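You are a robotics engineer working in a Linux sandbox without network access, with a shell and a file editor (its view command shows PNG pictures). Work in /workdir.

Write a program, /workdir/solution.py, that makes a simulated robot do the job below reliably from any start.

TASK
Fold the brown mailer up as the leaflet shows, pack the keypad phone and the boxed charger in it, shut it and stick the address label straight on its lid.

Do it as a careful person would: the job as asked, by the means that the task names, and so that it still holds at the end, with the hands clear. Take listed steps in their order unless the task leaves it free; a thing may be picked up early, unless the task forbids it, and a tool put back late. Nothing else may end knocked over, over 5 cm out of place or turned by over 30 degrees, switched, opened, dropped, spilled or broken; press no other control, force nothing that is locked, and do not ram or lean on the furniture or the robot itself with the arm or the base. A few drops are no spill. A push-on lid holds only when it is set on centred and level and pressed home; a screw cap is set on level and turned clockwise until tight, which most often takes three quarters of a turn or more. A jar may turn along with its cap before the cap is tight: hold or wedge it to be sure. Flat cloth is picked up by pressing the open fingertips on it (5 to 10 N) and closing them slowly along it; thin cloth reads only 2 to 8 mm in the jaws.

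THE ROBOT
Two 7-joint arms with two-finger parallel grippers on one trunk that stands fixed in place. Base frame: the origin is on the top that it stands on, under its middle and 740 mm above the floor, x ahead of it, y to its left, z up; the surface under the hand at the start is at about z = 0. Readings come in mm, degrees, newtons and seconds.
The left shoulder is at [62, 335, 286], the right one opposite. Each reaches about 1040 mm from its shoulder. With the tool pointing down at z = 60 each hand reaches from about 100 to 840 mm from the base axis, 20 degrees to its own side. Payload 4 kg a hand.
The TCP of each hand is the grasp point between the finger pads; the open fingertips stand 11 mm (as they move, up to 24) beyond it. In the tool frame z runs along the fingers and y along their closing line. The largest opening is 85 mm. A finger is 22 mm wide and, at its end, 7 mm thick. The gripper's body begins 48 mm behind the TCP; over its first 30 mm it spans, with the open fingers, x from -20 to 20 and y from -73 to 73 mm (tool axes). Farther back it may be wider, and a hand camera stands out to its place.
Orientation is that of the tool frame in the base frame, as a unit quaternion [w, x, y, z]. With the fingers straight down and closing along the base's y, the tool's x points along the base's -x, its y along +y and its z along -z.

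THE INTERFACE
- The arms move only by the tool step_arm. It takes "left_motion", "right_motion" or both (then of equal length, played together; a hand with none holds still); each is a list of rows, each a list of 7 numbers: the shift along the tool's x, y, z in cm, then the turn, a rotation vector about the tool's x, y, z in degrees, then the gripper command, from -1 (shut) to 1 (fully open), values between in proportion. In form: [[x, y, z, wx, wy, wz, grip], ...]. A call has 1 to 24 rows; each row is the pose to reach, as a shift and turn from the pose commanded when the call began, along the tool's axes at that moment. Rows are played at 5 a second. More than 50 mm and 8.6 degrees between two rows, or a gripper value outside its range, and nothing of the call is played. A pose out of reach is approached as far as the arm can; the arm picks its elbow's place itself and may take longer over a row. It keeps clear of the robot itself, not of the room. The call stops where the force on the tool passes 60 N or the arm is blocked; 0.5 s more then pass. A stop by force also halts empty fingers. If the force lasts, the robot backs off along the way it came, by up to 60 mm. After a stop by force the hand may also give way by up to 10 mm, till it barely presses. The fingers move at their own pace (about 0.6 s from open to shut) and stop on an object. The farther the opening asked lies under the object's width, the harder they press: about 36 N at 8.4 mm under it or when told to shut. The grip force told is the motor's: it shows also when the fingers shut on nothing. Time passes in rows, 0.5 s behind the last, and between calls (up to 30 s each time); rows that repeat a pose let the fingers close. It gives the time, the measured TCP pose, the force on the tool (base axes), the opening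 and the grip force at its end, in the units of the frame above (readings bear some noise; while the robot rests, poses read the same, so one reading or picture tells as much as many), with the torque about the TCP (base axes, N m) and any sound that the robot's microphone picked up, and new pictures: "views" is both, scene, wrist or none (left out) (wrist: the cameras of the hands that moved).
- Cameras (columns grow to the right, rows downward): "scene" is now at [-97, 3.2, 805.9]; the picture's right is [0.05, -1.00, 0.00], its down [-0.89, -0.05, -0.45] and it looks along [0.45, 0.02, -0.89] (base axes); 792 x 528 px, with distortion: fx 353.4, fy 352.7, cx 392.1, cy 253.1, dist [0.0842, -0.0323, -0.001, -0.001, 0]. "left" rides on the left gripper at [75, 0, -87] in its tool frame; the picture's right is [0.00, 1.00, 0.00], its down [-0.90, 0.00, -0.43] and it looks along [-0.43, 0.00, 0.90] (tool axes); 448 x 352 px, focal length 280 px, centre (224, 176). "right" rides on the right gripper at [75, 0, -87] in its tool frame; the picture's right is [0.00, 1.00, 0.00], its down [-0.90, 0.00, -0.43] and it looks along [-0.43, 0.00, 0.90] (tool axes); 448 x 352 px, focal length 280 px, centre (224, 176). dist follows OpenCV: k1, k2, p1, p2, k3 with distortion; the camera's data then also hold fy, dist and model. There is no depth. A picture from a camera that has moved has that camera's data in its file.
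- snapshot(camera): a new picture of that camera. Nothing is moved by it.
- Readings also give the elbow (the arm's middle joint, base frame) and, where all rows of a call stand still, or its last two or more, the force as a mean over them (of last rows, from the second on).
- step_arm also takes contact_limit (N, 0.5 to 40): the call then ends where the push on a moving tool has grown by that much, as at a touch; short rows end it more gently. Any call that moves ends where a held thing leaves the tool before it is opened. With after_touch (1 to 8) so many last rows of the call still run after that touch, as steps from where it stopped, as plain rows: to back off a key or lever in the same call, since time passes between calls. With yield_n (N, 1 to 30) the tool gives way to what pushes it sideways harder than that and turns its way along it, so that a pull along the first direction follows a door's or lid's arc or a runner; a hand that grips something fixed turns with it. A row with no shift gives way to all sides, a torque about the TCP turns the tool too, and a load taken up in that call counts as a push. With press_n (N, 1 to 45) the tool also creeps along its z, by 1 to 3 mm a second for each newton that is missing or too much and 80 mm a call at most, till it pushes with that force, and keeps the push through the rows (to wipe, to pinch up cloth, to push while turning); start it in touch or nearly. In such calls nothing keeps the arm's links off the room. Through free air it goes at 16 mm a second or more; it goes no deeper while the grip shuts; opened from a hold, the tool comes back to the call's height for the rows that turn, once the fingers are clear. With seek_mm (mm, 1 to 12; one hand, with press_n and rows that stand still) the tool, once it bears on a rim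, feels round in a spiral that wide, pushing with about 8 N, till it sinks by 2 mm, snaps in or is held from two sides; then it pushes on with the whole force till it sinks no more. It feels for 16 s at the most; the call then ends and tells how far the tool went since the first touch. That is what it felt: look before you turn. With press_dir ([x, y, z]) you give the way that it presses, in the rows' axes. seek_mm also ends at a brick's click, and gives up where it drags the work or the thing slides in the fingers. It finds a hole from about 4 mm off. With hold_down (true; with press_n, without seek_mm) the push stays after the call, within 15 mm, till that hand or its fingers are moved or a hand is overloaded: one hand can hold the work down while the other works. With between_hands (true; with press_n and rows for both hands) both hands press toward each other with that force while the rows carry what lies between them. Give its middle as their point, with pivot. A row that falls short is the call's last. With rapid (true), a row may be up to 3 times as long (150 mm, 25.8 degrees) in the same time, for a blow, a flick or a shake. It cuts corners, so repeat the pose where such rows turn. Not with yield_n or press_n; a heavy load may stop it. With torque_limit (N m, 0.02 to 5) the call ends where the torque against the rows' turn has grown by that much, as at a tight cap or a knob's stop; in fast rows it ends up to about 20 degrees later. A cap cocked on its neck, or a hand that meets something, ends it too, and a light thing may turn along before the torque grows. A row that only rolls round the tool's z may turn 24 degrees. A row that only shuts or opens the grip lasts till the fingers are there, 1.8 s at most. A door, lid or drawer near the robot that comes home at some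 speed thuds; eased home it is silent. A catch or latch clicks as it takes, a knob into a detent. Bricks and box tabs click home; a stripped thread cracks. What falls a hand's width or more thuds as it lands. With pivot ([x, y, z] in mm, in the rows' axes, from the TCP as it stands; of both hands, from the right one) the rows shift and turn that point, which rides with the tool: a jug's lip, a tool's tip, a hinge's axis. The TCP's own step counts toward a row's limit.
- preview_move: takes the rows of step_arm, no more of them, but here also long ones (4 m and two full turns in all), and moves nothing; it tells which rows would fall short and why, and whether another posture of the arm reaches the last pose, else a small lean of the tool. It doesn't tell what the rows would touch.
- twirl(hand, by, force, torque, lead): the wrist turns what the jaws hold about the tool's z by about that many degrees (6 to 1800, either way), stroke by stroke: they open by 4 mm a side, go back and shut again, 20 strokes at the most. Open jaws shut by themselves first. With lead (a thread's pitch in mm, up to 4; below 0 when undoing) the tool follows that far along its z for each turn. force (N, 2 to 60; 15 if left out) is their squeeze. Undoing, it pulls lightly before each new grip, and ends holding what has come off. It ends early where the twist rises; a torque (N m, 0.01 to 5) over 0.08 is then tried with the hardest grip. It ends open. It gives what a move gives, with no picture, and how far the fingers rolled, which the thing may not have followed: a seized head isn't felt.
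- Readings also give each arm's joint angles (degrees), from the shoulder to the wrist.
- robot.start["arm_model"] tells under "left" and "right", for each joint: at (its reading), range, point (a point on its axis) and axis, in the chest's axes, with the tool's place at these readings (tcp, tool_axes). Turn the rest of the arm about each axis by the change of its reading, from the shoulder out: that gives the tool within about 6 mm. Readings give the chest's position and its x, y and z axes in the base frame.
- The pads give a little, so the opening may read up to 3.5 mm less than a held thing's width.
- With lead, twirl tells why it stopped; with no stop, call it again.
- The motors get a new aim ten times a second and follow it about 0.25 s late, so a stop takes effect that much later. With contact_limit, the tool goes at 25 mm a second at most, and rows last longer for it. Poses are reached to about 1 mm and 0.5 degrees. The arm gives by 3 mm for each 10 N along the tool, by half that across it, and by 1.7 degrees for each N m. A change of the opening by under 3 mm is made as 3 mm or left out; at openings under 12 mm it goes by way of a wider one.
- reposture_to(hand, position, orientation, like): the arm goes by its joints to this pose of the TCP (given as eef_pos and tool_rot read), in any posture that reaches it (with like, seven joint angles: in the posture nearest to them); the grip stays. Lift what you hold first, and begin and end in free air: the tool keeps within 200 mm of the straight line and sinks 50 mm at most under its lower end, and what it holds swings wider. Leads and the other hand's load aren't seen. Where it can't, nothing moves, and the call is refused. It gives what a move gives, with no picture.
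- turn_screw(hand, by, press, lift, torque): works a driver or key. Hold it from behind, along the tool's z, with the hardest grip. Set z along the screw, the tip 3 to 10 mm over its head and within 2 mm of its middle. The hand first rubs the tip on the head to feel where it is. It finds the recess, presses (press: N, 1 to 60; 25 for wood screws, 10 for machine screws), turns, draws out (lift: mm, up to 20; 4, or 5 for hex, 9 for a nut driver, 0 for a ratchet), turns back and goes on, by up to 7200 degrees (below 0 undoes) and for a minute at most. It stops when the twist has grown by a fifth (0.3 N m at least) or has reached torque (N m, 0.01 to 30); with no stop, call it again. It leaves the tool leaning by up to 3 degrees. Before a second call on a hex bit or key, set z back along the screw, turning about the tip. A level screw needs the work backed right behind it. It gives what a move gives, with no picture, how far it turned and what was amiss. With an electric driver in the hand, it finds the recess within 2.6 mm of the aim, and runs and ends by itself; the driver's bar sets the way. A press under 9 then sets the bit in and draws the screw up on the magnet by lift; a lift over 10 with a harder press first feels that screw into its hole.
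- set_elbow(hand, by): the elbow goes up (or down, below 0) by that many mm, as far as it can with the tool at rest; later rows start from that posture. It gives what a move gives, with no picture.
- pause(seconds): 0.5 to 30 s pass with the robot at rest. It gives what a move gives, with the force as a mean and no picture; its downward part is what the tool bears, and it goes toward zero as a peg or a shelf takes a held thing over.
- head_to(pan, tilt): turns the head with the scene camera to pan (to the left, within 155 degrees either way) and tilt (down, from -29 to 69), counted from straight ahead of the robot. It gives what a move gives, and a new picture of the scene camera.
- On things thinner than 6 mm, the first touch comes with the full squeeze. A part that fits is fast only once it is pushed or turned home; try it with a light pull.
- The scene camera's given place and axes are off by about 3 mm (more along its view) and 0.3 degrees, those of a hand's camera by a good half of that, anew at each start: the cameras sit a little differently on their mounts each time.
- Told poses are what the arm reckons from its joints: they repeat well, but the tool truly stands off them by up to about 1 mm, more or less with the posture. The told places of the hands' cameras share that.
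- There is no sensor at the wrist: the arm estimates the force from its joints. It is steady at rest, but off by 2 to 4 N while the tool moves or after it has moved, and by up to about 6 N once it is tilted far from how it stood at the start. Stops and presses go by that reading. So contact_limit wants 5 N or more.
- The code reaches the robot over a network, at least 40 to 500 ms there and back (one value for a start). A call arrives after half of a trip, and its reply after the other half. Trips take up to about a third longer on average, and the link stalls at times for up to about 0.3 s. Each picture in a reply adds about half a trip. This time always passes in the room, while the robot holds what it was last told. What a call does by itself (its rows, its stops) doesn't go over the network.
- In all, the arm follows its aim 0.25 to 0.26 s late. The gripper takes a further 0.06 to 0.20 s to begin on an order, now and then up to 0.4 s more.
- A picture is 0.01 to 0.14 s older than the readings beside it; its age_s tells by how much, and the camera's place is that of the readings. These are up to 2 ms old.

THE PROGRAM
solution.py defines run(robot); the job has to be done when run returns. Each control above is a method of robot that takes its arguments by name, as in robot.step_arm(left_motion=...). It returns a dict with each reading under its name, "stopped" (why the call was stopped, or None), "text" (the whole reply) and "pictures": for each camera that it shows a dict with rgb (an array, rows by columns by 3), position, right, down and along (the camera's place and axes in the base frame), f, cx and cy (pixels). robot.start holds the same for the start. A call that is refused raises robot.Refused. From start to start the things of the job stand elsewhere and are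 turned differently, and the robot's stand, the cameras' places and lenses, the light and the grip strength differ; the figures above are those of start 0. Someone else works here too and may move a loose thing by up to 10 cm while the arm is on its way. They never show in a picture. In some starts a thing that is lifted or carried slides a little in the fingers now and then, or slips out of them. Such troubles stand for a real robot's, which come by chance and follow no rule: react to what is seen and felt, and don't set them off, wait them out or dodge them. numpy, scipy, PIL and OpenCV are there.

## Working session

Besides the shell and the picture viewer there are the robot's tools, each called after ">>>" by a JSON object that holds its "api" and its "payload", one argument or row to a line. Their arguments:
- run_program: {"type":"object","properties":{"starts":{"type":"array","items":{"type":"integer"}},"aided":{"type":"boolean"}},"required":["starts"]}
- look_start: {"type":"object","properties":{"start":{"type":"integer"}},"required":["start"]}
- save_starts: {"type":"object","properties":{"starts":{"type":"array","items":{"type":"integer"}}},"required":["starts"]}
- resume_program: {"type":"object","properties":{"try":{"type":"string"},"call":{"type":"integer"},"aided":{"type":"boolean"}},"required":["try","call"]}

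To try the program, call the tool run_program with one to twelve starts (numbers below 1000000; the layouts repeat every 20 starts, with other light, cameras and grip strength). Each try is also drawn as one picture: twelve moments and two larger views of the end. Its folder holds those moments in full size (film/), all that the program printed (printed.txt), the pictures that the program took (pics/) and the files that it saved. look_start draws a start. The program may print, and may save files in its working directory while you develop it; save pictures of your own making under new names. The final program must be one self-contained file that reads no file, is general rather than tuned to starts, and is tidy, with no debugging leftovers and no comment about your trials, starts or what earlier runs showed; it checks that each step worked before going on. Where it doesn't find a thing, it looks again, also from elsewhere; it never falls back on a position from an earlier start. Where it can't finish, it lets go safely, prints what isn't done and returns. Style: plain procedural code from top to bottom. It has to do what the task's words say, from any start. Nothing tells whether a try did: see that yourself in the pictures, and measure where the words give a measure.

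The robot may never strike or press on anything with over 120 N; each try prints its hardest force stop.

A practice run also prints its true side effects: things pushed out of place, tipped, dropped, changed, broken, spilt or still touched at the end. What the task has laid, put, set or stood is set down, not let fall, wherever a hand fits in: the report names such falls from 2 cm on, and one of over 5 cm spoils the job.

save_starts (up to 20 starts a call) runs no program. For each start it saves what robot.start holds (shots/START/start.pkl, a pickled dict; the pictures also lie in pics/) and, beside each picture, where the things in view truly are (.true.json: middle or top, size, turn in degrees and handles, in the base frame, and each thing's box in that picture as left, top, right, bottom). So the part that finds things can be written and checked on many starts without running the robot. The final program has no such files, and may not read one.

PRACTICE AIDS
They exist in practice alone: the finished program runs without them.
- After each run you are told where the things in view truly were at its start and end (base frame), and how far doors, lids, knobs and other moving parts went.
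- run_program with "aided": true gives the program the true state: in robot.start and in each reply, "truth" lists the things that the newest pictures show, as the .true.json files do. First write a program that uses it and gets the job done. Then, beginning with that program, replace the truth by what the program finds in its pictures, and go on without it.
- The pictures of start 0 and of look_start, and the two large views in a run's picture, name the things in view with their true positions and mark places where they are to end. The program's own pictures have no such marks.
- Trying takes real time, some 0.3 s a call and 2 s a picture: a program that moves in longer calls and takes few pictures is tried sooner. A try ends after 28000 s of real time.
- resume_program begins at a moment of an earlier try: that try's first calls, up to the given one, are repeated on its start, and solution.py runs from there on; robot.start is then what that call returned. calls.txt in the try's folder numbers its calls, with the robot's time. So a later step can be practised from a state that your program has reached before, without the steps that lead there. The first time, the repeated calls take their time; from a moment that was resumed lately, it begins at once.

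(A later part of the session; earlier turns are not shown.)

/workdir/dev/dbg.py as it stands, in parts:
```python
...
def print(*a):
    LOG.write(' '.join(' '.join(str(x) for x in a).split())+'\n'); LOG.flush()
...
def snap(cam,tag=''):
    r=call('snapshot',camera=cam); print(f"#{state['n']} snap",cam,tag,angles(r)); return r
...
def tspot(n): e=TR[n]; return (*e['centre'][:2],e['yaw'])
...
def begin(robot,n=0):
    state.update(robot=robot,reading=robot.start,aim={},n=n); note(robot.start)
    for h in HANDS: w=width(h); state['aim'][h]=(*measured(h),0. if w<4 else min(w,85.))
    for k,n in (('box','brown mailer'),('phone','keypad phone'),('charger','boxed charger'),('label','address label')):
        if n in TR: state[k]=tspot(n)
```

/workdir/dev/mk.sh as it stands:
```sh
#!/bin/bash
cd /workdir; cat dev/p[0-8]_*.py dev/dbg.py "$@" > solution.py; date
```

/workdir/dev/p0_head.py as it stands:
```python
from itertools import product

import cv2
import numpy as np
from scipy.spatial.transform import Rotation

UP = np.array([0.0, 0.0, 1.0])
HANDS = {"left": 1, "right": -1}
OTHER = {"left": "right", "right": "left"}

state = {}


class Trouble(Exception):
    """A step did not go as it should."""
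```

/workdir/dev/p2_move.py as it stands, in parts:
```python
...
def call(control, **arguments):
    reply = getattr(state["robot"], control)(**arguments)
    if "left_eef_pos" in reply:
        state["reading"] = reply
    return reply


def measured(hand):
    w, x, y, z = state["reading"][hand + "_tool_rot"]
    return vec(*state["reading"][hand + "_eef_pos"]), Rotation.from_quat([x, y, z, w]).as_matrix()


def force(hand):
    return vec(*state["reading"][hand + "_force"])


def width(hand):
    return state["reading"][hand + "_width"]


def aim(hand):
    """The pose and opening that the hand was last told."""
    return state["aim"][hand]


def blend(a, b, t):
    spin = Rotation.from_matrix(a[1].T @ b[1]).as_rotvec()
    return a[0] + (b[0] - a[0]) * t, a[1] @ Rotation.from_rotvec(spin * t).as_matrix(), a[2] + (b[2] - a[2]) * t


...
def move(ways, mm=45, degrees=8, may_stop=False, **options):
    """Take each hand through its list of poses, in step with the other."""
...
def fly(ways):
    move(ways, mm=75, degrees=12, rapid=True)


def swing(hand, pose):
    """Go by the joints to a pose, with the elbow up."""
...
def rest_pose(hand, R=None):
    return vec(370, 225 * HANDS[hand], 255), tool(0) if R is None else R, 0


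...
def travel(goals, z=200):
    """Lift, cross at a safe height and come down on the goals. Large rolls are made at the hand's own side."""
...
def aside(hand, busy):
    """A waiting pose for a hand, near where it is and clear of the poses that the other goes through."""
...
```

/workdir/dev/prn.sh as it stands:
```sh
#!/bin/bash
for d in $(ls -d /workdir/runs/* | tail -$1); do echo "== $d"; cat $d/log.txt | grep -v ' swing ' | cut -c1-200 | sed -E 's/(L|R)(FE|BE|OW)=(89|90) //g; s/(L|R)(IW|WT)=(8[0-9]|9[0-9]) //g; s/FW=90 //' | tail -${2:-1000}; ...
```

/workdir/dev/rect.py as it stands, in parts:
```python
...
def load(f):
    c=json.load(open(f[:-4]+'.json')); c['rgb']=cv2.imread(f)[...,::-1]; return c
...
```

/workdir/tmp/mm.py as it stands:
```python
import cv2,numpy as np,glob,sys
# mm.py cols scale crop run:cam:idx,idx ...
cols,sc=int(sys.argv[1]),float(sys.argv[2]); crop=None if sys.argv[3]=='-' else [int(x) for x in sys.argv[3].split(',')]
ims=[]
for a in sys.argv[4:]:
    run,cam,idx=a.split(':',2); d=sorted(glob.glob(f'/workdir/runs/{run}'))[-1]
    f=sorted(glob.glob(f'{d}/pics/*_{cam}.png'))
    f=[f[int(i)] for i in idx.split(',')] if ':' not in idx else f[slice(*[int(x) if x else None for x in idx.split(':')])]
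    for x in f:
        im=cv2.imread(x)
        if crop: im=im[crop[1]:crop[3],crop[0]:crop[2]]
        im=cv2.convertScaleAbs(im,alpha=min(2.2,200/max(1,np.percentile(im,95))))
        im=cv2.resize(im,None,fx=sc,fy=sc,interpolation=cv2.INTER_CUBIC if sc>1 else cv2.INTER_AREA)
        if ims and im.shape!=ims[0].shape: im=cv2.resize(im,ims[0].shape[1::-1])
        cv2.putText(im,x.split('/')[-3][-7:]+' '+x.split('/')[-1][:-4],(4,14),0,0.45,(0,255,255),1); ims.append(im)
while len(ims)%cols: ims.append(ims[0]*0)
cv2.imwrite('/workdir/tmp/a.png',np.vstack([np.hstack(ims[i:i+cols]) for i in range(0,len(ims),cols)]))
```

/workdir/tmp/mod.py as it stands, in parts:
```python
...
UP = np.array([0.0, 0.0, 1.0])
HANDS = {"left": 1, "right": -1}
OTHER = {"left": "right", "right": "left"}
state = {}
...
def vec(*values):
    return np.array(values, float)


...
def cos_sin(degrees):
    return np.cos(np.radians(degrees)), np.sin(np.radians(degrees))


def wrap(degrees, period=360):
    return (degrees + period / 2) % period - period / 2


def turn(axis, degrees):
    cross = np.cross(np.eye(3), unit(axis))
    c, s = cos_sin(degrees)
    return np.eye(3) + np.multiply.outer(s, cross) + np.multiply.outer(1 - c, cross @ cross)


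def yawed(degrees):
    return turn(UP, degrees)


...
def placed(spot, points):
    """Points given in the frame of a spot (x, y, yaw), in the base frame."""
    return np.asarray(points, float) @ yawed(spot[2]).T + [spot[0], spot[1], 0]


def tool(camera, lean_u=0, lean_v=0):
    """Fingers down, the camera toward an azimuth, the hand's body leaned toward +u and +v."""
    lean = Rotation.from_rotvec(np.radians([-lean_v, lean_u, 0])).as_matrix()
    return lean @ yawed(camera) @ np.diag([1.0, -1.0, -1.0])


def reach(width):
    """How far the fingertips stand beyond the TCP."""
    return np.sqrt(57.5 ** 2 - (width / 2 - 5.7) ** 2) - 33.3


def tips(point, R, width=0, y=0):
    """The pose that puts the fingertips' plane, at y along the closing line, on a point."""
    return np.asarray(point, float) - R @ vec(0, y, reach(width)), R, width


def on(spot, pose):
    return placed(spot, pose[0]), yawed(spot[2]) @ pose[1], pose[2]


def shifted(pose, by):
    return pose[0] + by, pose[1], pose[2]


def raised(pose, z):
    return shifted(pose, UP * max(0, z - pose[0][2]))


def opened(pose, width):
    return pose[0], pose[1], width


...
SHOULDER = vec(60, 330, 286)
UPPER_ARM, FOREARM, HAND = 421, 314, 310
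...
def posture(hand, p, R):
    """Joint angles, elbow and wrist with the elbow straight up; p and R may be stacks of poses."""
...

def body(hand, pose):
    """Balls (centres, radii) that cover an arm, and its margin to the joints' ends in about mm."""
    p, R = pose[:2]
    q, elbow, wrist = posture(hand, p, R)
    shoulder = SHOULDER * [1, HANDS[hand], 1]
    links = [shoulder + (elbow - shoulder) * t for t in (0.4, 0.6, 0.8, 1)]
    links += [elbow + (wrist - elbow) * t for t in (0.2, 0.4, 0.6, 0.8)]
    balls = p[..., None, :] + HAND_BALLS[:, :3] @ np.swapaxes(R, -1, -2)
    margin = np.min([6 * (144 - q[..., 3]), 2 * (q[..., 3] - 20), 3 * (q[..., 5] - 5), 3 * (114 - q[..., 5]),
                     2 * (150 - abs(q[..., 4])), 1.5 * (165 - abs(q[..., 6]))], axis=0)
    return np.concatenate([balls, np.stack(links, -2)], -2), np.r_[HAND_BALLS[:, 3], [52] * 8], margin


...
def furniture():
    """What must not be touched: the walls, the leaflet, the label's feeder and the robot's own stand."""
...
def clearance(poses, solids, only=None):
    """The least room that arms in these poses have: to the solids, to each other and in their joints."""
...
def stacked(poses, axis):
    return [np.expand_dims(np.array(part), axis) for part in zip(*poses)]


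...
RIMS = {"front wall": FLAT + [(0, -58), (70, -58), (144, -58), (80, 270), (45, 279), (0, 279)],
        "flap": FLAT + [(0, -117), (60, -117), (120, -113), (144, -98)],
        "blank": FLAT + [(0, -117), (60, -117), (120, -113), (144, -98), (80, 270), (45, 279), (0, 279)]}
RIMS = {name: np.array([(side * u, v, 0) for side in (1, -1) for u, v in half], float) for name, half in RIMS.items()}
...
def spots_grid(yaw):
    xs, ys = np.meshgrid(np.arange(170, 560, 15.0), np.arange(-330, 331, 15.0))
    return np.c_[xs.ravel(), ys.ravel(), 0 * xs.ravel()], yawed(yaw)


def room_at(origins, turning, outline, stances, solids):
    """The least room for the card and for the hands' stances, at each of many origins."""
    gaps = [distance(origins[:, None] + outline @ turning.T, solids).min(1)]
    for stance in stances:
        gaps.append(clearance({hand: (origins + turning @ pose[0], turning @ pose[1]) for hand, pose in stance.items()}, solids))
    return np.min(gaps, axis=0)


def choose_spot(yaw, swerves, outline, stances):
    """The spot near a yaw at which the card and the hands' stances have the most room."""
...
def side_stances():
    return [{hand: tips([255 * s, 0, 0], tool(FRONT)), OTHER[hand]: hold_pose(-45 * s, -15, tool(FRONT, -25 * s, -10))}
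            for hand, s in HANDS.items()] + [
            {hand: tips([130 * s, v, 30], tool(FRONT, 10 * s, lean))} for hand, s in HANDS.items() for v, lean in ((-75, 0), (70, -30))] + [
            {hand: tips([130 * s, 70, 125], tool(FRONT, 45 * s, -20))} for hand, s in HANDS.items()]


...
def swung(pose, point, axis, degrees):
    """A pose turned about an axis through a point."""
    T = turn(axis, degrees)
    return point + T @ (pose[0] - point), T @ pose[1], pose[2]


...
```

```bash
cd /workdir && dev/prn.sh 1; python3 tmp/mm.py 5 0.75 - '046*:left:3:' '046*:right:1:'
```

```text
== /workdir/runs/046_start61
peeled [ 40.8 -18.4 90.9] F [-0. -0.1 1.9] w 0.4
label peeled [ 0. 0. 94.] 0.0 11 [74.0, 114.0]
label hang [ 1. -25. 150.] 4.0 73 [105.0, 194.0]
#11 snap right | [349.0, 45.0, 2.0] 157.0 t0
#13 reposture_to ['the left wrist leant on something, up to 6 N']
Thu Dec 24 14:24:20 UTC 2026Traceback (most recent call last):
  File "/workdir/tmp/mm.py", line 17, in <module>
    cv2.imwrite('/workdir/tmp/a.png',np.vstack([np.hstack(ims[i:i+cols]) for i in range(0,len(ims),cols)]))
                                     ~~~~~~~~~^^^^^^^^^^^^^^^^^^^^^^^^^^^^^^^^^^^^^^^^^^^^^^^^^^^^^^^^^^^^
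    return _nx.concatenate(arrs, 0, dtype=dtype, casting=casting)
           ~~~~~~~~~~~~~~~^^^^^^^^^^^^^^^^^^^^^^^^^^^^^^^^^^^^^^^
ValueError: need at least one array to concatenate
```

View /workdir/tmp/a.png

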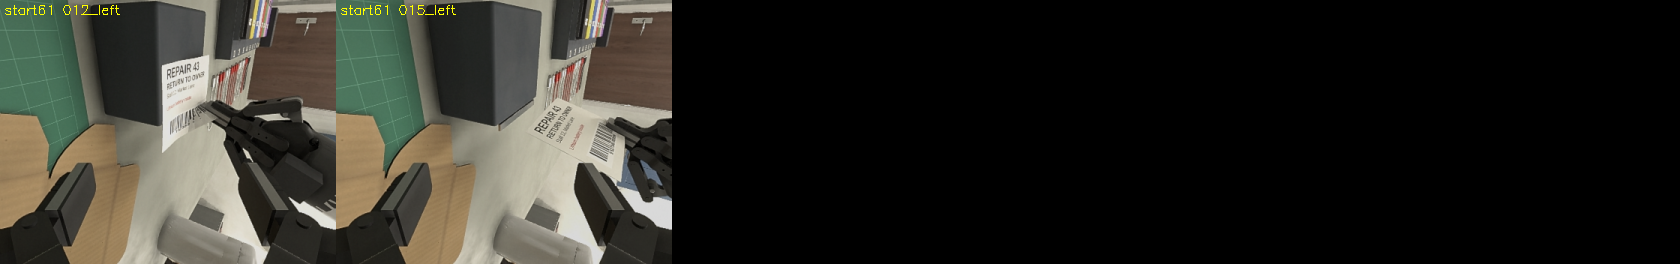

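```bash
cd /workdir && cat tmp/lab.py | head -30; cat > tmp/t.py <<'EOF'
import pickle,sys
exec(open('/workdir/tmp/mod.py').read())
np.set_printoptions(precision=0,suppress=True)
MATS=[(324,0,-45),(436,84,0),(420,36,0),(384,-28,0),(428,28,0),(428,224,0),(432,-168,0),(400,68,-45),(440,24,0),(432,-68,0),(432,24,0),(432,-68,0),(440,-76,0),(428,-72,0),(428,-76,0),(440,24,0),(436,24,0),(432,-172,0),(428,-76,0),(440,124,0)]
LAB=[(132,-198,-117),(433,-237,-90),(438,-312,-63),(252,-378,-67),(351,-319,-78),(240,-131,-54),(191,-515,-89),(158,-158,-157),(288,-317,-65),(436,-305,-102),(202,-310,-57),(432,-353,-67),(435,-404,-99),(395,-414,-92),(422,-349,-77),(249,-249,-86),(179,-230,-118),(352,-510,-68),(240,-404,-70),(203,-204,-124)]
def R_of(cam,th,phi): return turn([1,0,0],th)@turn([0,1,0],phi)@tool(cam)
for s in range(20):
    state['mat']=MATS[s]; state['label']=L=LAB[s]; F=furniture(); F=F[:3]+F[4:]
    out=[]
    for phis in ((0,),(-15,15),(-30,30),(-45,45)):
        best=[]
        for h,c,cam,th,phi in product(HANDS,(-1,1),(0,180),(15,20,30,40,50),phis):
            R=R_of(cam,th,phi); ps=[on(L,tips([42*c,y,z],R)) for y,z in ((-18,82),(-32,72),(-30,170))]
            best.append((round(float(clearance({h:stacked(ps,0)},F).min())),h[0],c,cam,th,phi))
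        out.append(max(best))
    print(s,L,*out)
EOF
python3 tmp/t.py
```

```text
import json,glob,pickle
exec(open('dev/p0_head.py').read()); exec(open('dev/p1_geom.py').read()); exec(open('dev/p2_move.py').read())
MATS=[(324,0,-45),(436,84,0),(420,36,0),(384,-28,0),(428,28,0),(428,224,0),(432,-168,0),(400,68,-45),(440,24,0),(432,-68,0),(432,24,0),(432,-68,0),(440,-76,0),(428,-72,0),(428,-76,0),(440,24,0),(436,24,0),(432,-172,0),(428,-76,0),(440,124,0)]
def truth(s):
    T={}
    for f in glob.glob(f'shots/{s}/pics/*.true.json'):
        d=json.load(open(f)); d=d if isinstance(d,list) else d.get('things',d)
        for e in d: T[e['name']]=e
    return T
if __name__=='__main__':
  print(str(json.load(open('shots/19/pics/000_scene.true.json')))[:300])
  for s in range(20):
    T=truth(s); sp=lambda n:(*T[n]['centre'][:2],T[n]['yaw']) if n in T else None
    L=sp('address label'); print(s,MATS[s],'L',L,'P',sp('keypad phone'),'C',sp('boxed charger'),'B',sp('brown mailer'))
0 (132, -198, -117) (11, 'r', 1, 180, 50, 0) (15, 'r', -1, 0, 50, 15) (8, 'r', -1, 180, 15, -30) (25, 'r', -1, 180, 15, -45)
1 (433, -237, -90) (61, 'l', -1, 0, 15, 0) (86, 'r', -1, 180, 15, -15) (111, 'r', 1, 180, 15, -30) (109, 'r', 1, 180, 15, -45)
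2 (438, -312, -63) (39, 'r', 1, 0, 15, 0) (101, 'r', 1, 0, 15, 15) (141, 'r', 1, 0, 30, 30) (120, 'r', -1, 0, 40, 45)
3 (252, -378, -67) (-28, 'l', 1, 180, 30, 0) (23, 'r', 1, 0, 50, 15) (85, 'r', 1, 0, 15, 30) (97, 'r', 1, 0, 20, 45)
4 (351, -319, -78) (24, 'l', -1, 0, 15, 0) (24, 'l', 1, 0, 15, -15) (80, 'r', 1, 0, 15, 30) (121, 'r', 1, 0, 20, 45)
5 (240, -131, -54) (10, 'l', 1, 180, 15, 0) (23, 'l', 1, 0, 15, 15) (17, 'l', -1, 0, 15, 30) (35, 'r', 1, 0, 15, 45)
6 (191, -515, -89) (25, 'r', 1, 180, 50, 0) (105, 'r', 1, 0, 50, 15) (114, 'r', 1, 0, 15, 30) (93, 'r', -1, 0, 40, 45)
7 (158, -158, -157) (27, 'r', -1, 180, 15, 0) (59, 'r', -1, 180, 15, -15) (91, 'l', -1, 180, 30, -30) (118, 'l', -1, 180, 30, -45)
8 (288, -317, -65) (7, 'l', -1, 0, 15, 0) (8, 'l', 1, 0, 15, -15) (77, 'r', 1, 0, 15, 30) (110, 'r', 1, 0, 20, 45)
9 (436, -305, -102) (51, 'l', -1, 0, 15, 0) (88, 'r', -1, 180, 15, -15) (119, 'r', -1, 180, 15, -30) (126, 'r', 1, 180, 20, -45)
10 (202, -310, -57) (-28, 'l', 1, 180, 20, 0) (-18, 'r', 1, 0, 50, 15) (32, 'r', 1, 0, 50, 30) (51, 'r', 1, 0, 15, 45)
11 (432, -353, -67) (41, 'r', 1, 0, 15, 0) (104, 'r', 1, 0, 15, 15) (137, 'r', 1, 0, 30, 30) (117, 'r', -1, 0, 40, 45)
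12 (435, -404, -99) (22, 'l', -1, 0, 30, 0) (66, 'r', 1, 0, 15, 15) (119, 'r', 1, 0, 15, 30) (136, 'r', 1, 0, 30, 45)
13 (395, -414, -92) (18, 'r', 1, 0, 15, 0) (72, 'r', 1, 0, 15, 15) (131, 'r', 1, 0, 15, 30) (125, 'r', -1, 0, 15, 45)
14 (422, -349, -77) (25, 'r', 1, 0, 15, 0) (86, 'r', 1, 0, 15, 15) (140, 'r', 1, 0, 15, 30) (131, 'r', -1, 0, 20, 45)
15 (249, -249, -86) (-4, 'l', -1, 0, 15, 0) (-1, 'l', -1, 0, 15, -15) (17, 'r', -1, 180, 15, -30) (25, 'r', 1, 180, 15, -45)
16 (179, -230, -118) (-9, 'r', -1, 180, 30, 0) (27, 'r', -1, 180, 15, -15) (42, 'r', -1, 180, 15, -30) (53, 'r', -1, 180, 15, -45)
17 (352, -510, -68) (86, 'r', 1, 0, 30, 0) (143, 'r', 1, 0, 30, 15) (118, 'r', -1, 0, 30, 30) (77, 'r', -1, 0, 30, 45)
18 (240, -404, -70) (-28, 'l', 1, 180, 20, 0) (41, 'r', 1, 0, 50, 15) (92, 'r', 1, 0, 15, 30) (93, 'r', 1, 0, 20, 45)
19 (203, -204, -124) (13, 'r', -1, 180, 15, 0) (41, 'r', -1, 180, 15, -15) (55, 'r', -1, 180, 15, -30) (83, 'l', -1, 180, 15, -45)
```

```bash
cd /workdir && python3 - <<'EOF'
s=open('dev/p1_geom.py').read()
s=s.replace('''def body(hand, pose):''','''def pose_of(hand, q):
    """The poses for stacked joint angles with the elbow straight up."""
    mirror = vec(1, HANDS[hand], 1)
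    upper = yawed(-q[..., 0]) @ turn([0, 1, 0], q[..., 1])
    fore = upper @ turn([0, 1, 0], q[..., 3])
    R = fore @ yawed(q[..., 4]) @ turn([0, 1, 0], q[..., 5]) @ yawed(q[..., 6] + 180)
    p = SHOULDER + upper[..., 2] * UPPER_ARM + fore[..., 2] * FOREARM + R[..., 2] * HAND
    return p * mirror, R * np.outer(mirror, mirror)


def arc_between(hand, a, b):
    """The poses that a hand passes when it goes from one pose to another by its joints."""
    return pose_of(hand, np.linspace(posture(hand, *a[:2])[0], posture(hand, *b[:2])[0], 12))


def body(hand, pose):''')
open('dev/p1_geom.py','w').write(s)
EOF
cat > dev/p6_label.py <<'EOF'


# ----------------------------------------------------------------- the label

FEEDER_TOP = 75


def corner_grip(style, lean, height, rise=0, back=0, deeper=0, opening=0):
    """A pose, in the label's frame, for the pinch on a corner of its free edge.

    The corner is bent up so that the hand leans by lean; the rest of the label rises by rise from its far edge.
    The under finger stands back from the corner by back, and deeper along it."""
    corner, camera, skew = style
    R = turn([1, 0, 0], lean) @ turn([0, 1, 0], skew * corner) @ tool(camera)
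    (c, s), (cr, sr), slant = cos_sin(lean), cos_sin(rise), cos_sin(skew)[1]
    bend = vec(corner * (40 - 10 * slant), 46 - 61.3 * cr, height + 61.3 * sr)
    return tips(bend + vec(0, -s, c) * (8 + 11 * slant - deeper) + vec(0, c, s) * (opening / 2 - back), R, opening)


def scoop_corner(style, lean):
    """The way down in front of the label's free edge and up under its corner."""
    deeper = max(0, 20 - 30.7 * cos_sin(lean)[1])
    steps = (40, -35, 56), (40, deeper, 56), (26, deeper, 44), (16, deeper / 4, 28), (6, 0, 13), (0, 0, 0)
    return [on(state["label"], corner_grip(style, lean, FEEDER_TOP, 0, *step)) for step in steps]


def plan_label(target, height):
    """Choose the hand, corner and leans with the most room both at the feeder and over the lid."""
    solids, options = furniture(), []
    no_feeder = solids[:3] + solids[4:]
    for hand, *style in product(HANDS, (-1, 1), (0, 180), (0, 15, 30, 45, 60)):
        picks = []
        for lean in (25, 35, 45, 55):
            way = scoop_corner(style, lean)
            way.append(raised(way[0], 220))
            picks.append((min(clearance({hand: stacked(way, 0)}, no_feeder).min(), 45) - abs(lean - 35) / 5, lean))
        lays = []
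        for flip, lean in product((0, 180), (35, 45, 55)):
            spot = (*target[:2], target[2] + flip)
            way = [on(spot, corner_grip(style, lean, height))]
            way.append(raised(way[0], 220))
            lays.append((min(clearance({hand: stacked(way, 0)}, solids).min(), 45) - abs(lean - 45) / 5, spot, lean))
        pick, lay = max(picks), max(lays)
        options.append((min(pick[0], lay[0]) + (pick[0] + lay[0]) / 10 - style[2] / 10, hand, style, pick[1], *lay[1:]))
    best = max(options)
    print('label plan', best)
    return best[1:]
EOF
cat dev/p[0-8]_*.py > tmp/mod.py; cat > tmp/t.py <<'EOF'
import pickle,sys,time
exec(open('/workdir/tmp/mod.py').read())
np.set_printoptions(precision=0,suppress=True)
MATS=[(324,0,-45),(436,84,0),(420,36,0),(384,-28,0),(428,28,0),(428,224,0),(432,-168,0),(400,68,-45),(440,24,0),(432,-68,0),(432,24,0),(432,-68,0),(440,-76,0),(428,-72,0),(428,-76,0),(440,24,0),(436,24,0),(432,-172,0),(428,-76,0),(440,124,0)]
LAB=[(132,-198,-117),(433,-237,-90),(438,-312,-63),(252,-378,-67),(351,-319,-78),(240,-131,-54),(191,-515,-89),(158,-158,-157),(288,-317,-65),(436,-305,-102),(202,-310,-57),(432,-353,-67),(435,-404,-99),(395,-414,-92),(422,-349,-77),(249,-249,-86),(179,-230,-118),(352,-510,-68),(240,-404,-70),(203,-204,-124)]
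p=(vec(400,-100,100),tool(30,10,20)); q=posture('right',*p)[0]; print(pose_of('right',q)[0],abs(pose_of('right',q)[1]-p[1]).max())
def loose_solids(): return []
for s in range(20):
    state['mat']=MATS[s]; state['label']=L=LAB[s]; t=time.time()
    b=choose_spot(90,range(-30,21,10),RIMS['lid up'],side_stances())
    plan_label(tuple(map(int,b)),65)
print(time.time()-t)
EOF
python3 tmp/t.py | sed 's/np.float64//'
```

```text
[ 400. -100.  100.] 2.220446049250313e-16
spot [350. 225.  90.] room 35 loose 35
label plan ((9.391961259740313), 'right', [1, 180, 15], 55, (350, 225, 270), 35)
spot [350. 225.  90.] room 35 loose 35
label plan (51.0, 'right', [-1, 180, 30], 35, (350, 225, 90), 45)
spot [320. 195.  80.] room 34 loose 35
label plan ((32.71913385114342), 'right', [-1, 180, 60], 25, (320, 195, 80), 45)
spot [350. -60. 100.] room 17 loose 17
label plan ((2.4106386417399106), 'right', [1, 0, 15], 55, (350, -60, 100), 35)
spot [320. 195.  80.] room 34 loose 35
label plan ((41.63113088939356), 'right', [-1, 180, 60], 25, (320, 195, 80), 45)
spot [350. 285.  90.] room 36 loose 48
label plan ((3.338808448419324), 'left', [1, 180, 15], 25, (350, 285, 90), 35)
spot [ 380. -105.  100.] room 37 loose 37
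label plan ((26.305693547055462), 'right', [1, 0, 60], 25, (380, -105, 280), 35)
spot [380. 135.  90.] room 35 loose 35
label plan ((44.391570132743176), 'right', [-1, 180, 30], 35, (380, 135, 90), 35)
spot [365. 180.  90.] room 34 loose 34
label plan ((21.348496853482676), 'right', [1, 0, 30], 25, (365, 180, 270), 45)
spot [350.  75.  90.] room 20 loose 20
label plan (51.0, 'right', [-1, 180, 30], 35, (350, 75, 90), 45)
spot [335. 165.  80.] room 35 loose 37
label plan ((1.636921242786376), 'right', [1, 0, 30], 35, (335, 165, 260), 35)
spot [365.  45.  90.] room 27 loose 27
label plan ((31.62433332025411), 'right', [1, 180, 15], 55, (365, 45, 270), 35)
spot [365.  30.  90.] room 28 loose 28
label plan (49.5, 'right', [-1, 180, 45], 35, (365, 30, 90), 45)
spot [365.   0.  90.] room 25 loose 30
label plan (48.0, 'right', [-1, 180, 60], 35, (365, 0, 90), 45)
spot [365.  60.  90.] room 25 loose 27
label plan (48.0, 'right', [-1, 180, 60], 35, (365, 60, 90), 45)
spot [365. 180.  90.] room 34 loose 34
label plan ((-10.133051994730609), 'right', [-1, 180, 60], 25, (365, 180, 90), 45)
spot [335. 165.  80.] room 37 loose 37
label plan ((39.554680989600726), 'right', [-1, 180, 60], 25, (335, 165, 80), 45)
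spot [ 410. -120.  110.] room 36 loose 36
label plan ((39.999116250551204), 'right', [1, 0, 45], 35, (410, -120, 290), 35)
spot [ 380. -105.  100.] room 37 loose 37
label plan ((8.156198489231523), 'right', [1, 0, 60], 35, (380, -105, 280), 35)
spot [410.  30.  90.] room 32 loose 46
label plan (47.3, 'right', [-1, 180, 45], 25, (410, 30, 90), 45)
1.5069878101348877
```

```bash
cd /workdir && cat > tmp/t.py <<'EOF'
import pickle,sys,time
exec(open('/workdir/tmp/mod.py').read())
np.set_printoptions(precision=0,suppress=True,linewidth=200)
MATS=[(324,0,-45),(436,84,0),(420,36,0),(384,-28,0),(428,28,0),(428,224,0),(432,-168,0),(400,68,-45),(440,24,0),(432,-68,0),(432,24,0),(432,-68,0),(440,-76,0),(428,-72,0),(428,-76,0),(440,24,0),(436,24,0),(432,-172,0),(428,-76,0),(440,124,0)]
LAB=[(132,-198,-117),(433,-237,-90),(438,-312,-63),(252,-378,-67),(351,-319,-78),(240,-131,-54),(191,-515,-89),(158,-158,-157),(288,-317,-65),(436,-305,-102),(202,-310,-57),(432,-353,-67),(435,-404,-99),(395,-414,-92),(422,-349,-77),(249,-249,-86),(179,-230,-118),(352,-510,-68),(240,-404,-70),(203,-204,-124)]
for s in range(20):
    state['mat']=MATS[s]; state['label']=L=LAB[s]; F=furniture(); nf=F[:3]+F[4:]
    res=[]
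    origins,turning=spots_grid(90)
    for hand,*style in product(HANDS,(-1,1),(0,180),(-30,-15,0,15,30,45,60,75)):
        picks=[]
        for lean in (25,35,45,55):
            way=scoop_corner(style,lean); way.append(raised(way[0],200))
            picks.append((round(float(clearance({hand:stacked(way,0)},nf).min())),lean))
        pk=max(picks)
        if pk[0]<5: continue
        rooms=[]
        for flip,lean in product((0,180),(30,40,50)):
            p=on((0,0,flip),corner_grip(style,lean,65))
            rooms.append(room_at(origins,turning,vec([0,0,0],[98,54,0],[-98,54,0],[98,-54,0],[-98,-54,0]),[{hand:p},{hand:raised(p,200)}],F))
        r=np.max(rooms,0); good=origins[r>25]
        if len(good): res.append((min(pk[0],60)+len(good)/40,hand[0],style,pk,len(good),good[:,:2].mean(0)))
    res.sort(key=lambda r:-r[0])
    print(s,*[r[1:] for r in res[:3]])
EOF
python3 tmp/t.py | sed 's/np.float64//; s/array//g'
```

```text
0 ('r', [1, 180, 15], (35, 55), 275, ([359., 107.])) ('r', [1, 180, 0], (14, 45), 354, ([339.,  99.])) ('r', [-1, 180, 60], (16, 25), 223, ([284., 124.]))
1 ('r', [-1, 180, 30], (76, 25), 623, ([313.,  65.])) ('r', [1, 180, -30], (66, 25), 593, ([310.,  69.])) ('r', [-1, 180, 15], (68, 25), 584, ([309.,  58.]))
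2 ('r', [1, 0, 15], (93, 25), 299, ([267., -73.])) ('r', [-1, 0, -30], (99, 25), 239, ([263., -61.])) ('r', [1, 0, 30], (137, 35), 210, ([285., -96.]))
3 ('r', [1, 0, 30], (75, 45), 183, ([ 366., -117.])) ('r', [1, 0, 45], (80, 45), 122, ([ 458., -173.])) ('r', [1, 0, 60], (62, 25), 97, ([ 512., -174.]))
4 ('r', [1, 0, 45], (109, 25), 60, ([ 336., -133.])) ('r', [1, 0, 60], (87, 35), 33, ([ 255., -220.])) ('r', [1, 180, 45], (58, 55), 36, ([ 222., -194.]))
5 ('r', [1, 0, 75], (93, 25), 279, ([ 473., -145.])) ('r', [1, 0, 60], (56, 25), 286, ([ 478., -124.])) ('r', [1, 180, 75], (54, 55), 222, ([ 464., -148.]))
6 ('r', [1, 180, 15], (70, 55), 537, ([319., -77.])) ('r', [1, 0, 15], (104, 55), 480, ([ 318., -134.])) ('r', [-1, 0, -30], (85, 55), 440, ([ 324., -139.]))
7 ('r', [-1, 180, 30], (62, 25), 470, ([336., 102.])) ('l', [-1, 180, 60], (112, 45), 316, ([395., 191.])) ('l', [-1, 180, 30], (85, 25), 294, ([312., 215.]))
8 ('r', [1, 0, 45], (93, 25), 101, ([ 484., -144.])) ('r', [1, 0, 60], (75, 35), 74, ([ 514., -140.])) ('r', [1, 0, 30], (51, 25), 151, ([382., -41.]))
9 ('r', [1, 180, -30], (66, 25), 624, ([299.,  41.])) ('r', [-1, 180, 45], (99, 25), 601, ([300.,  50.])) ('r', [-1, 180, 15], (68, 25), 586, ([301.,  51.]))
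10 ('r', [1, 0, 75], (53, 35), 228, ([ 476., -129.])) ('r', [1, 0, 60], (51, 25), 223, ([ 478., -161.])) ('r', [1, 180, 75], (45, 55), 158, ([ 474., -137.]))
11 ('r', [1, 0, 15], (96, 25), 339, ([276., -80.])) ('r', [-1, 180, 75], (65, 25), 296, ([280.,  86.])) ('r', [-1, 0, -30], (103, 25), 276, ([279., -60.]))
12 ('r', [-1, 180, 45], (108, 25), 744, ([318.,  13.])) ('r', [-1, 180, 60], (103, 45), 686, ([311.,  24.])) ('r', [-1, 180, 30], (52, 25), 731, ([317.,  15.]))
13 ('r', [-1, 180, 60], (88, 25), 615, ([322.,  40.])) ('r', [-1, 180, 75], (89, 45), 312, ([307., 128.])) ('r', [1, 0, 30], (92, 25), 251, ([ 307., -114.]))
14 ('r', [-1, 180, 60], (75, 25), 508, ([291.,  63.])) ('r', [-1, 180, 75], (82, 25), 292, ([279.,  89.])) ('r', [-1, 0, 75], (60, 55), 271, ([290., 100.]))
15 ('r', [1, 0, 75], (27, 25), 142, ([ 502., -170.])) ('r', [-1, 180, 75], (10, 25), 417, ([419.,  27.])) ('r', [1, 0, 60], (14, 25), 144, ([ 504., -167.]))
16 ('l', [-1, 180, 75], (53, 25), 329, ([417., -34.])) ('r', [-1, 180, 60], (43, 25), 673, ([381.,  12.])) ('r', [-1, 0, 60], (30, 35), 688, ([371.,  21.]))
17 ('r', [1, 180, 0], (72, 55), 641, ([314., -58.])) ('r', [-1, 180, -15], (66, 55), 606, ([316., -67.])) ('r', [1, 0, 0], (89, 55), 545, ([294., -83.]))
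18 ('r', [1, 0, 30], (79, 35), 239, ([ 366., -113.])) ('r', [1, 180, 30], (65, 55), 179, ([311., -63.])) ('r', [1, 0, 45], (81, 25), 138, ([ 434., -197.]))
19 ('l', [-1, 180, 75], (92, 25), 461, ([419.,  20.])) ('l', [-1, 180, 60], (60, 25), 358, ([414.,  90.])) ('r', [-1, 180, 45], (49, 25), 712, ([387.,  31.]))
```

```bash
cd /workdir && cat > tmp/t2.py <<'EOF'
import pickle
exec(open('/workdir/tmp/mod.py').read())
np.set_printoptions(precision=0,suppress=True,linewidth=200)
d=pickle.load(open('/workdir/shots/1/start.pkl','rb')); print([j['range'] for j in d['arm_model']['right']['joints']] if 'joints' in d['arm_model']['right'] else d['arm_model']['right'])
for style in ([1,0,45],[1,180,45],[1,0,60]):
  for yaw in (90,270,240,300,0):
    for lean in (20,35,50):
        p=on((400,0,yaw),corner_grip(style,lean,65)); q,e,w=posture('right',*p[:2]); print(style,yaw,lean,q,w,body('right',p)[2].round())
EOF
python3 tmp/t2.py
```

```text
{'at': [44.31, 23.24, -2.38, 89.11, 1.01, 67.64, 133.08], 'range': [[-175.0, 175.0], [-126.0, 126.0], [-175.0, 175.0], [2.0, 145.0], [-175.0, 175.0], [-117.0, 117.0], [-175.0, 175.0]], 'point': [[60.0, -330.0, -128.3], [63.8, -333.8, 0.0], [127.6, -280.4, 193.3], [182.4, -218.1, 386.8], [309.5, -72.9, 307.7], [376.4, -1.3, 267.4], [376.3, -1.1, 100.0]], 'axis': [[0.0, 0.0, 1.0], [-0.6985, 0.7156, 0.0], [-0.2823, -0.2756, -0.9189], [-0.7252, 0.6883, 0.0164], [-0.6322, -0.6752, 0.3799], [-0.7299, 0.6835, 0.0001], [-0.0003, -0.0004, 1.0]], 'slides': [False, False, False, False, False, False, False], 'tcp': [376.4, -1.0, -42.1], 'tool_axes': [[-1.0, 0.0007, -0.0003], [0.0007, 1.0, 0.0004], [0.0003, 0.0004, -1.0]]}
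[1, 0, 45] 90 20 [ 54.  86.   0.   6.  18. 133.  52.] [501. 269. 302.] -58.0
[1, 0, 45] 90 35 [ 50.  88.   0.   6.  12. 139.  60.] [560. 269. 271.] -75.0
[1, 0, 45] 90 50 [ 48.  92.   0.   6.   8. 145.  68.] [608. 269. 227.] -93.0
[1, 0, 45] 270 20 [  14.   39.    0.  144. -125.   50.   30.] [ 299. -269.  302.] -2.0
[1, 0, 45] 270 35 [  19.   50.    0.  155. -146.   75.   62.] [ 240. -269.  271.] -65.0
[1, 0, 45] 270 50 [  25.   74.    0.  162. -153.  113.   84.] [ 192. -269.  227.] -107.0
[1, 0, 45] 240 20 [ 51.  41.   0. 155. 171.  64.  24.] [ 178. -182.  302.] -67.0
[1, 0, 45] 240 35 [ 69.  50.   0. 155. 148.  75.  29.] [ 127. -153.  271.] -67.0
[1, 0, 45] 240 50 [ 83.  60.   0. 151. 128.  81.  32.] [  85. -129.  227.] -42.0
[1, 0, 45] 300 20 [  7.  42.   0. 118. -70.  53.   2.] [ 447. -284.  302.] 143.0
[1, 0, 45] 300 35 [  3.  45.   0. 128. -88.  55.  36.] [ 396. -313.  271.] 97.0
[1, 0, 45] 300 50 [  -1.   53.    0.  135. -100.   64.   68.] [ 354. -337.  227.] 56.0
[1, 0, 45] 0 20 [ 21.  65.   0.  56. -29.  99.  -6.] [ 669. -101.  302.] 46.0
[1, 0, 45] 0 35 [ 16.  65.   0.  62. -36.  96.  10.] [ 669. -160.  271.] 54.0
[1, 0, 45] 0 50 [ 11.  68.   0.  65. -42.  97.  26.] [ 669. -208.  227.] 51.0
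[1, 180, 45] 90 20 [  54.   86.    0.    6.   18.  133. -128.] [501. 269. 302.] -58.0
[1, 180, 45] 90 35 [  50.   88.    0.    6.   12.  139. -120.] [560. 269. 271.] -75.0
[1, 180, 45] 90 50 [  48.   92.    0.    6.    8.  145. -112.] [608. 269. 227.] -93.0
[1, 180, 45] 270 20 [  14.   39.    0.  144. -125.   50. -150.] [ 299. -269.  302.] -2.0
[1, 180, 45] 270 35 [  19.   50.    0.  155. -146.   75. -118.] [ 240. -269.  271.] -65.0
[1, 180, 45] 270 50 [  25.   74.    0.  162. -153.  113.  -96.] [ 192. -269.  227.] -107.0
[1, 180, 45] 240 20 [  51.   41.    0.  155.  171.   64. -156.] [ 178. -182.  302.] -67.0
[1, 180, 45] 240 35 [  69.   50.    0.  155.  148.   75. -151.] [ 127. -153.  271.] -67.0
[1, 180, 45] 240 50 [  83.   60.    0.  151.  128.   81. -148.] [  85. -129.  227.] -42.0
[1, 180, 45] 300 20 [   7.   42.    0.  118.  -70.   53. -178.] [ 447. -284.  302.] -19.0
[1, 180, 45] 300 35 [   3.   45.    0.  128.  -88.   55. -144.] [ 396. -313.  271.] 32.0
[1, 180, 45] 300 50 [  -1.   53.    0.  135. -100.   64. -112.] [ 354. -337.  227.] 56.0
[1, 180, 45] 0 20 [ 21.  65.   0.  56. -29.  99. 174.] [ 669. -101.  302.] -13.0
[1, 180, 45] 0 35 [  16.   65.    0.   62.  -36.   96. -170.] [ 669. -160.  271.] -8.0
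[1, 180, 45] 0 50 [  11.   68.    0.   65.  -42.   97. -154.] [ 669. -208.  227.] 16.0
[1, 0, 60] 90 20 [ 57.  91.   0.   6.  30. 139.  57.] [478. 321. 238.] -76.0
[1, 0, 60] 90 35 [ 55.  92.   0.   6.  27. 143.  68.] [521. 321. 216.] -88.0
[1, 0, 60] 90 50 [ 53.  95.   0.   6.  24. 148.  79.] [557. 321. 184.] -101.0
[1, 0, 60] 270 20 [   2.   52.    0.  141. -109.   66.   37.] [ 322. -321.  238.] 19.0
[1, 0, 60] 270 35 [   2.   60.    0.  147. -119.   78.   66.] [ 279. -321.  216.] -21.0
[1, 0, 60] 270 50 [   3.   73.    0.  151. -122.   94.   93.] [ 243. -321.  184.] -43.0
[1, 0, 60] 240 20 [  39.   71.    0.  163. -171.  115.   31.] [ 172. -238.  238.] -113.0
[1, 0, 60] 240 35 [ 56.  80.   0. 163. 163. 127.  23.] [ 135. -217.  216.] -113.0
[1, 0, 60] 240 50 [ 71.  85.   0. 159. 139. 123.  16.] [ 104. -199.  184.] -88.0
[1, 0, 60] 300 20 [  2.  53.   0. 109. -65.  68.   5.] [ 492. -317.  238.] 137.0
[1, 0, 60] 300 35 [ -1.  55.   0. 116. -73.  68.  29.] [ 455. -338.  216.] 138.0
[1, 0, 60] 300 50 [ -4.  60.   0. 120. -80.  71.  54.] [ 425. -356.  184.] 128.0
[1, 0, 60] 0 20 [ 21.  81.   0.  31. -33. 121. -12.] [721. -78. 238.] -22.0
[1, 0, 60] 0 35 [ 18.  80.   0.  38. -37. 118.   3.] [ 721. -121.  216.] -11.0
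[1, 0, 60] 0 50 [ 15.  81.   0.  41. -42. 117.  17.] [ 721. -157.  184.] -10.0
```

```bash
cd /workdir && cat >> dev/p2_move.py <<'EOF'


def cross(hand, goal):
    """Go by the joints from one high pose to another, by way of a third where that leaves more room."""
    def room(a, b):
        arc = arc_between(hand, a, b)
        return min(clearance({hand: arc, OTHER[hand]: aim(OTHER[hand])}, furniture(), only=hand)[1:-1].min(),
                   arc[0][:, 2].min() - 130, 30)

    middle = blend(aim(hand), goal, 0.5)
    ways = [[goal]] + [[via, goal] for via in [raised(middle, z) for z in (280, 360)]
                       + [rest_pose(hand, tool(camera)) for camera in (0, 90, -90)]]
    way = max(ways, key=lambda way: min(map(room, [aim(hand)] + way, way)) - 8 * len(way))
    print('cross', len(way), [round(r) for r in map(room, [aim(hand)] + way, way)])
    for pose in way:
        swing(hand, pose)
EOF
python3 - <<'EOF'
s=open('/workdir/dev/p6_label.py').read()
s=s[:s.index('def plan_label')]+'''def label_picks():
    """The hands, styles and leans in which the label can be taken from its feeder, with the room that each leaves."""
    solids, picks = furniture(), []
    del solids[3]
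    for hand, *style in product(HANDS, (-1, 1), (0, 180), (0, 15, 30, 45, 60, 75)):
        def room(lean):
            way = scoop_corner(style, lean)
            return min(clearance({hand: stacked(way + [raised(way[0], 200)], 0)}, solids).min(), 40) - abs(lean - 35) / 5

        lean = max((25, 35, 45, 55), key=room)
        picks.append((room(lean) - style[2] / 10, hand, style, lean))
    return sorted(picks, reverse=True)[:8]


def label_lays(origins, yaw, picks):
    """Every way of taking and laying the label, with its score for a mailer at each of many origins."""
    lays = []
    for (score, hand, style, lean), flip, laying in product(picks, (0, 180), (20, 32, 45)):
        pose = on((0, 0, flip), corner_grip(style, laying, LID_TOP))
        room = room_at(origins, yawed(yaw), vec([0, 0, 0]), [{hand: pose}, {hand: raised(pose, 200)}], furniture())
        lays.append((np.minimum(score, room) + (score + np.minimum(room, 40) + laying / 2) / 10, hand, style, lean, flip, laying))
    return lays


def peel_label(hand, style, lean):
    way = scoop_corner(style, lean)
    travel({OTHER[hand]: aside(OTHER[hand], way + [raised(way[0], 200), aim(hand), rest_pose(hand)])}, z=200)
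    fly({hand: [opened(raised(aim(hand), 200), way[0][2])]})
    cross(hand, raised(way[0], 200))
    move({hand: way[:1]})
    move({hand: way[1:-1]}, mm=6)
    move({hand: way[-1:]}, may_stop=True); lab('shut'); brief(hand, 'shut')
    slack, far_edge = force(hand), placed(state["label"], [-55 * style[0], 0, FEEDER_TOP])
    axis = yawed(state["label"][2]) @ vec(0, -style[0], 0)
    for angle in (1.5, 3, 4.5, 6, 9):
        move({hand: [swung(way[-1], far_edge, axis, angle)]}, mm=3, may_stop=True); print('  peel', angle, force(hand) - slack, width(hand))
    lab('peeled')
    move({hand: [shifted(way[-1], UP * 45), raised(way[-1], 200)]}, mm=25, may_stop=True)
'''
s=s.replace("FEEDER_TOP = 75","FEEDER_TOP, LID_TOP = 75, 65")
open('/workdir/dev/p6_label.py','w').write(s)
EOF
cat >> dev/dbg.py <<'EOF'
def lab(tag,cam='scene'):
    call('snapshot',camera=cam); e=TR['address label']; b=state['box']; B=yawed(b[2]); print('   label',tag,B.T@(vec(*e['centre'])-[b[0],b[1],0]),wrap(e['yaw']-b[2]),e['tilt'],e['foot_top_z'])
def brief(h,tag):
    p,R=measured(h); p=p+R[:,2]*reach(width(h)); b=state['box']; B=yawed(b[2])
    print(tag,B.T@(p-[b[0],b[1],0]),'F',B.T@(force(h)-state.get('F0',0)),'w',width(h))
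MATS=[(324,0,-45),(436,84,0),(420,36,0),(384,-28,0),(428,28,0),(428,224,0),(432,-168,0),(400,68,-45),(440,24,0),(432,-68,0),(432,24,0),(432,-68,0),(440,-76,0),(428,-72,0),(428,-76,0),(440,24,0),(436,24,0),(432,-172,0),(428,-76,0),(440,124,0)]
LABS=[(132,-198,-117),(433,-237,-90),(438,-312,-63),(252,-378,-67),(351,-319,-78),(240,-131,-54),(191,-515,-89),(158,-158,-157),(288,-317,-65),(436,-305,-102),(202,-310,-57),(432,-353,-67),(435,-404,-99),(395,-414,-92),(422,-349,-77),(249,-249,-86),(179,-230,-118),(352,-510,-68),(240,-404,-70),(203,-204,-124)]
EOF
cat > dev/e25.py <<'EOF'
def run(robot):
    begin(robot)
    for h in HANDS: swing(h,rest_pose(h))
    snap('scene'); snap('right')
    L=state['label']=tspot('address label'); k=np.argmin([np.hypot(L[0]-l[0],L[1]-l[1]) for l in LABS]); state['mat']=MATS[k]
    picks=label_picks(); opts=[]
    for yaw in (70,90,110,125):
        origins=spots_grid(0)[0]; origins=origins[np.hypot(origins[:,0]-400,origins[:,1])<130]
        for sc,*rest in label_lays(origins,yaw,picks):
            sc=sc-abs(yaw-90)/6; opts.append((sc.max(),(*origins[sc.argmax(),:2],yaw),*rest))
    best=max(opts,key=lambda o:o[0]); print('plan',k,np.round(best[0]),np.array(best[1]),best[2:])
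    _,spot,h,style,lean,flip,laying=best; state['box']=L
    peel_label(h,style,lean); lab('hang')
    T=state['box']=(*spot[:2],spot[2]+flip)
    P=lambda rise,**k: on(T,corner_grip(style,laying,3.5,rise,**k))
    travel({OTHER[h]:aside(OTHER[h],[P(0),raised(P(0),200),aim(h)])},z=200)
    cross(h,raised(P(90-laying),200)); move({h:[shifted(P(90-laying),UP*12)]},may_stop=True); lab('over'); print('CALL',state['n'])
    for a in (90-laying,30,10,0):
        move({h:[P(x) for x in np.linspace(state.get('a',a),a,3)]},mm=6,may_stop=True); state['a']=a; lab(str(a))
    brief(h,'laid'); snap(h); print('CALL',state['n'])
    move({h:[opened(aim(h),14)]},may_stop=True); lab('open')
    for k in range(2):
        move({h:[shifted(aim(h),yawed(T[2])@vec(0,-20,10))]},mm=5,may_stop=True); lab('away')
    snap(h)
EOF
dev/mk.sh dev/e25.py
```

```text
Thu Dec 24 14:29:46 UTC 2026
```

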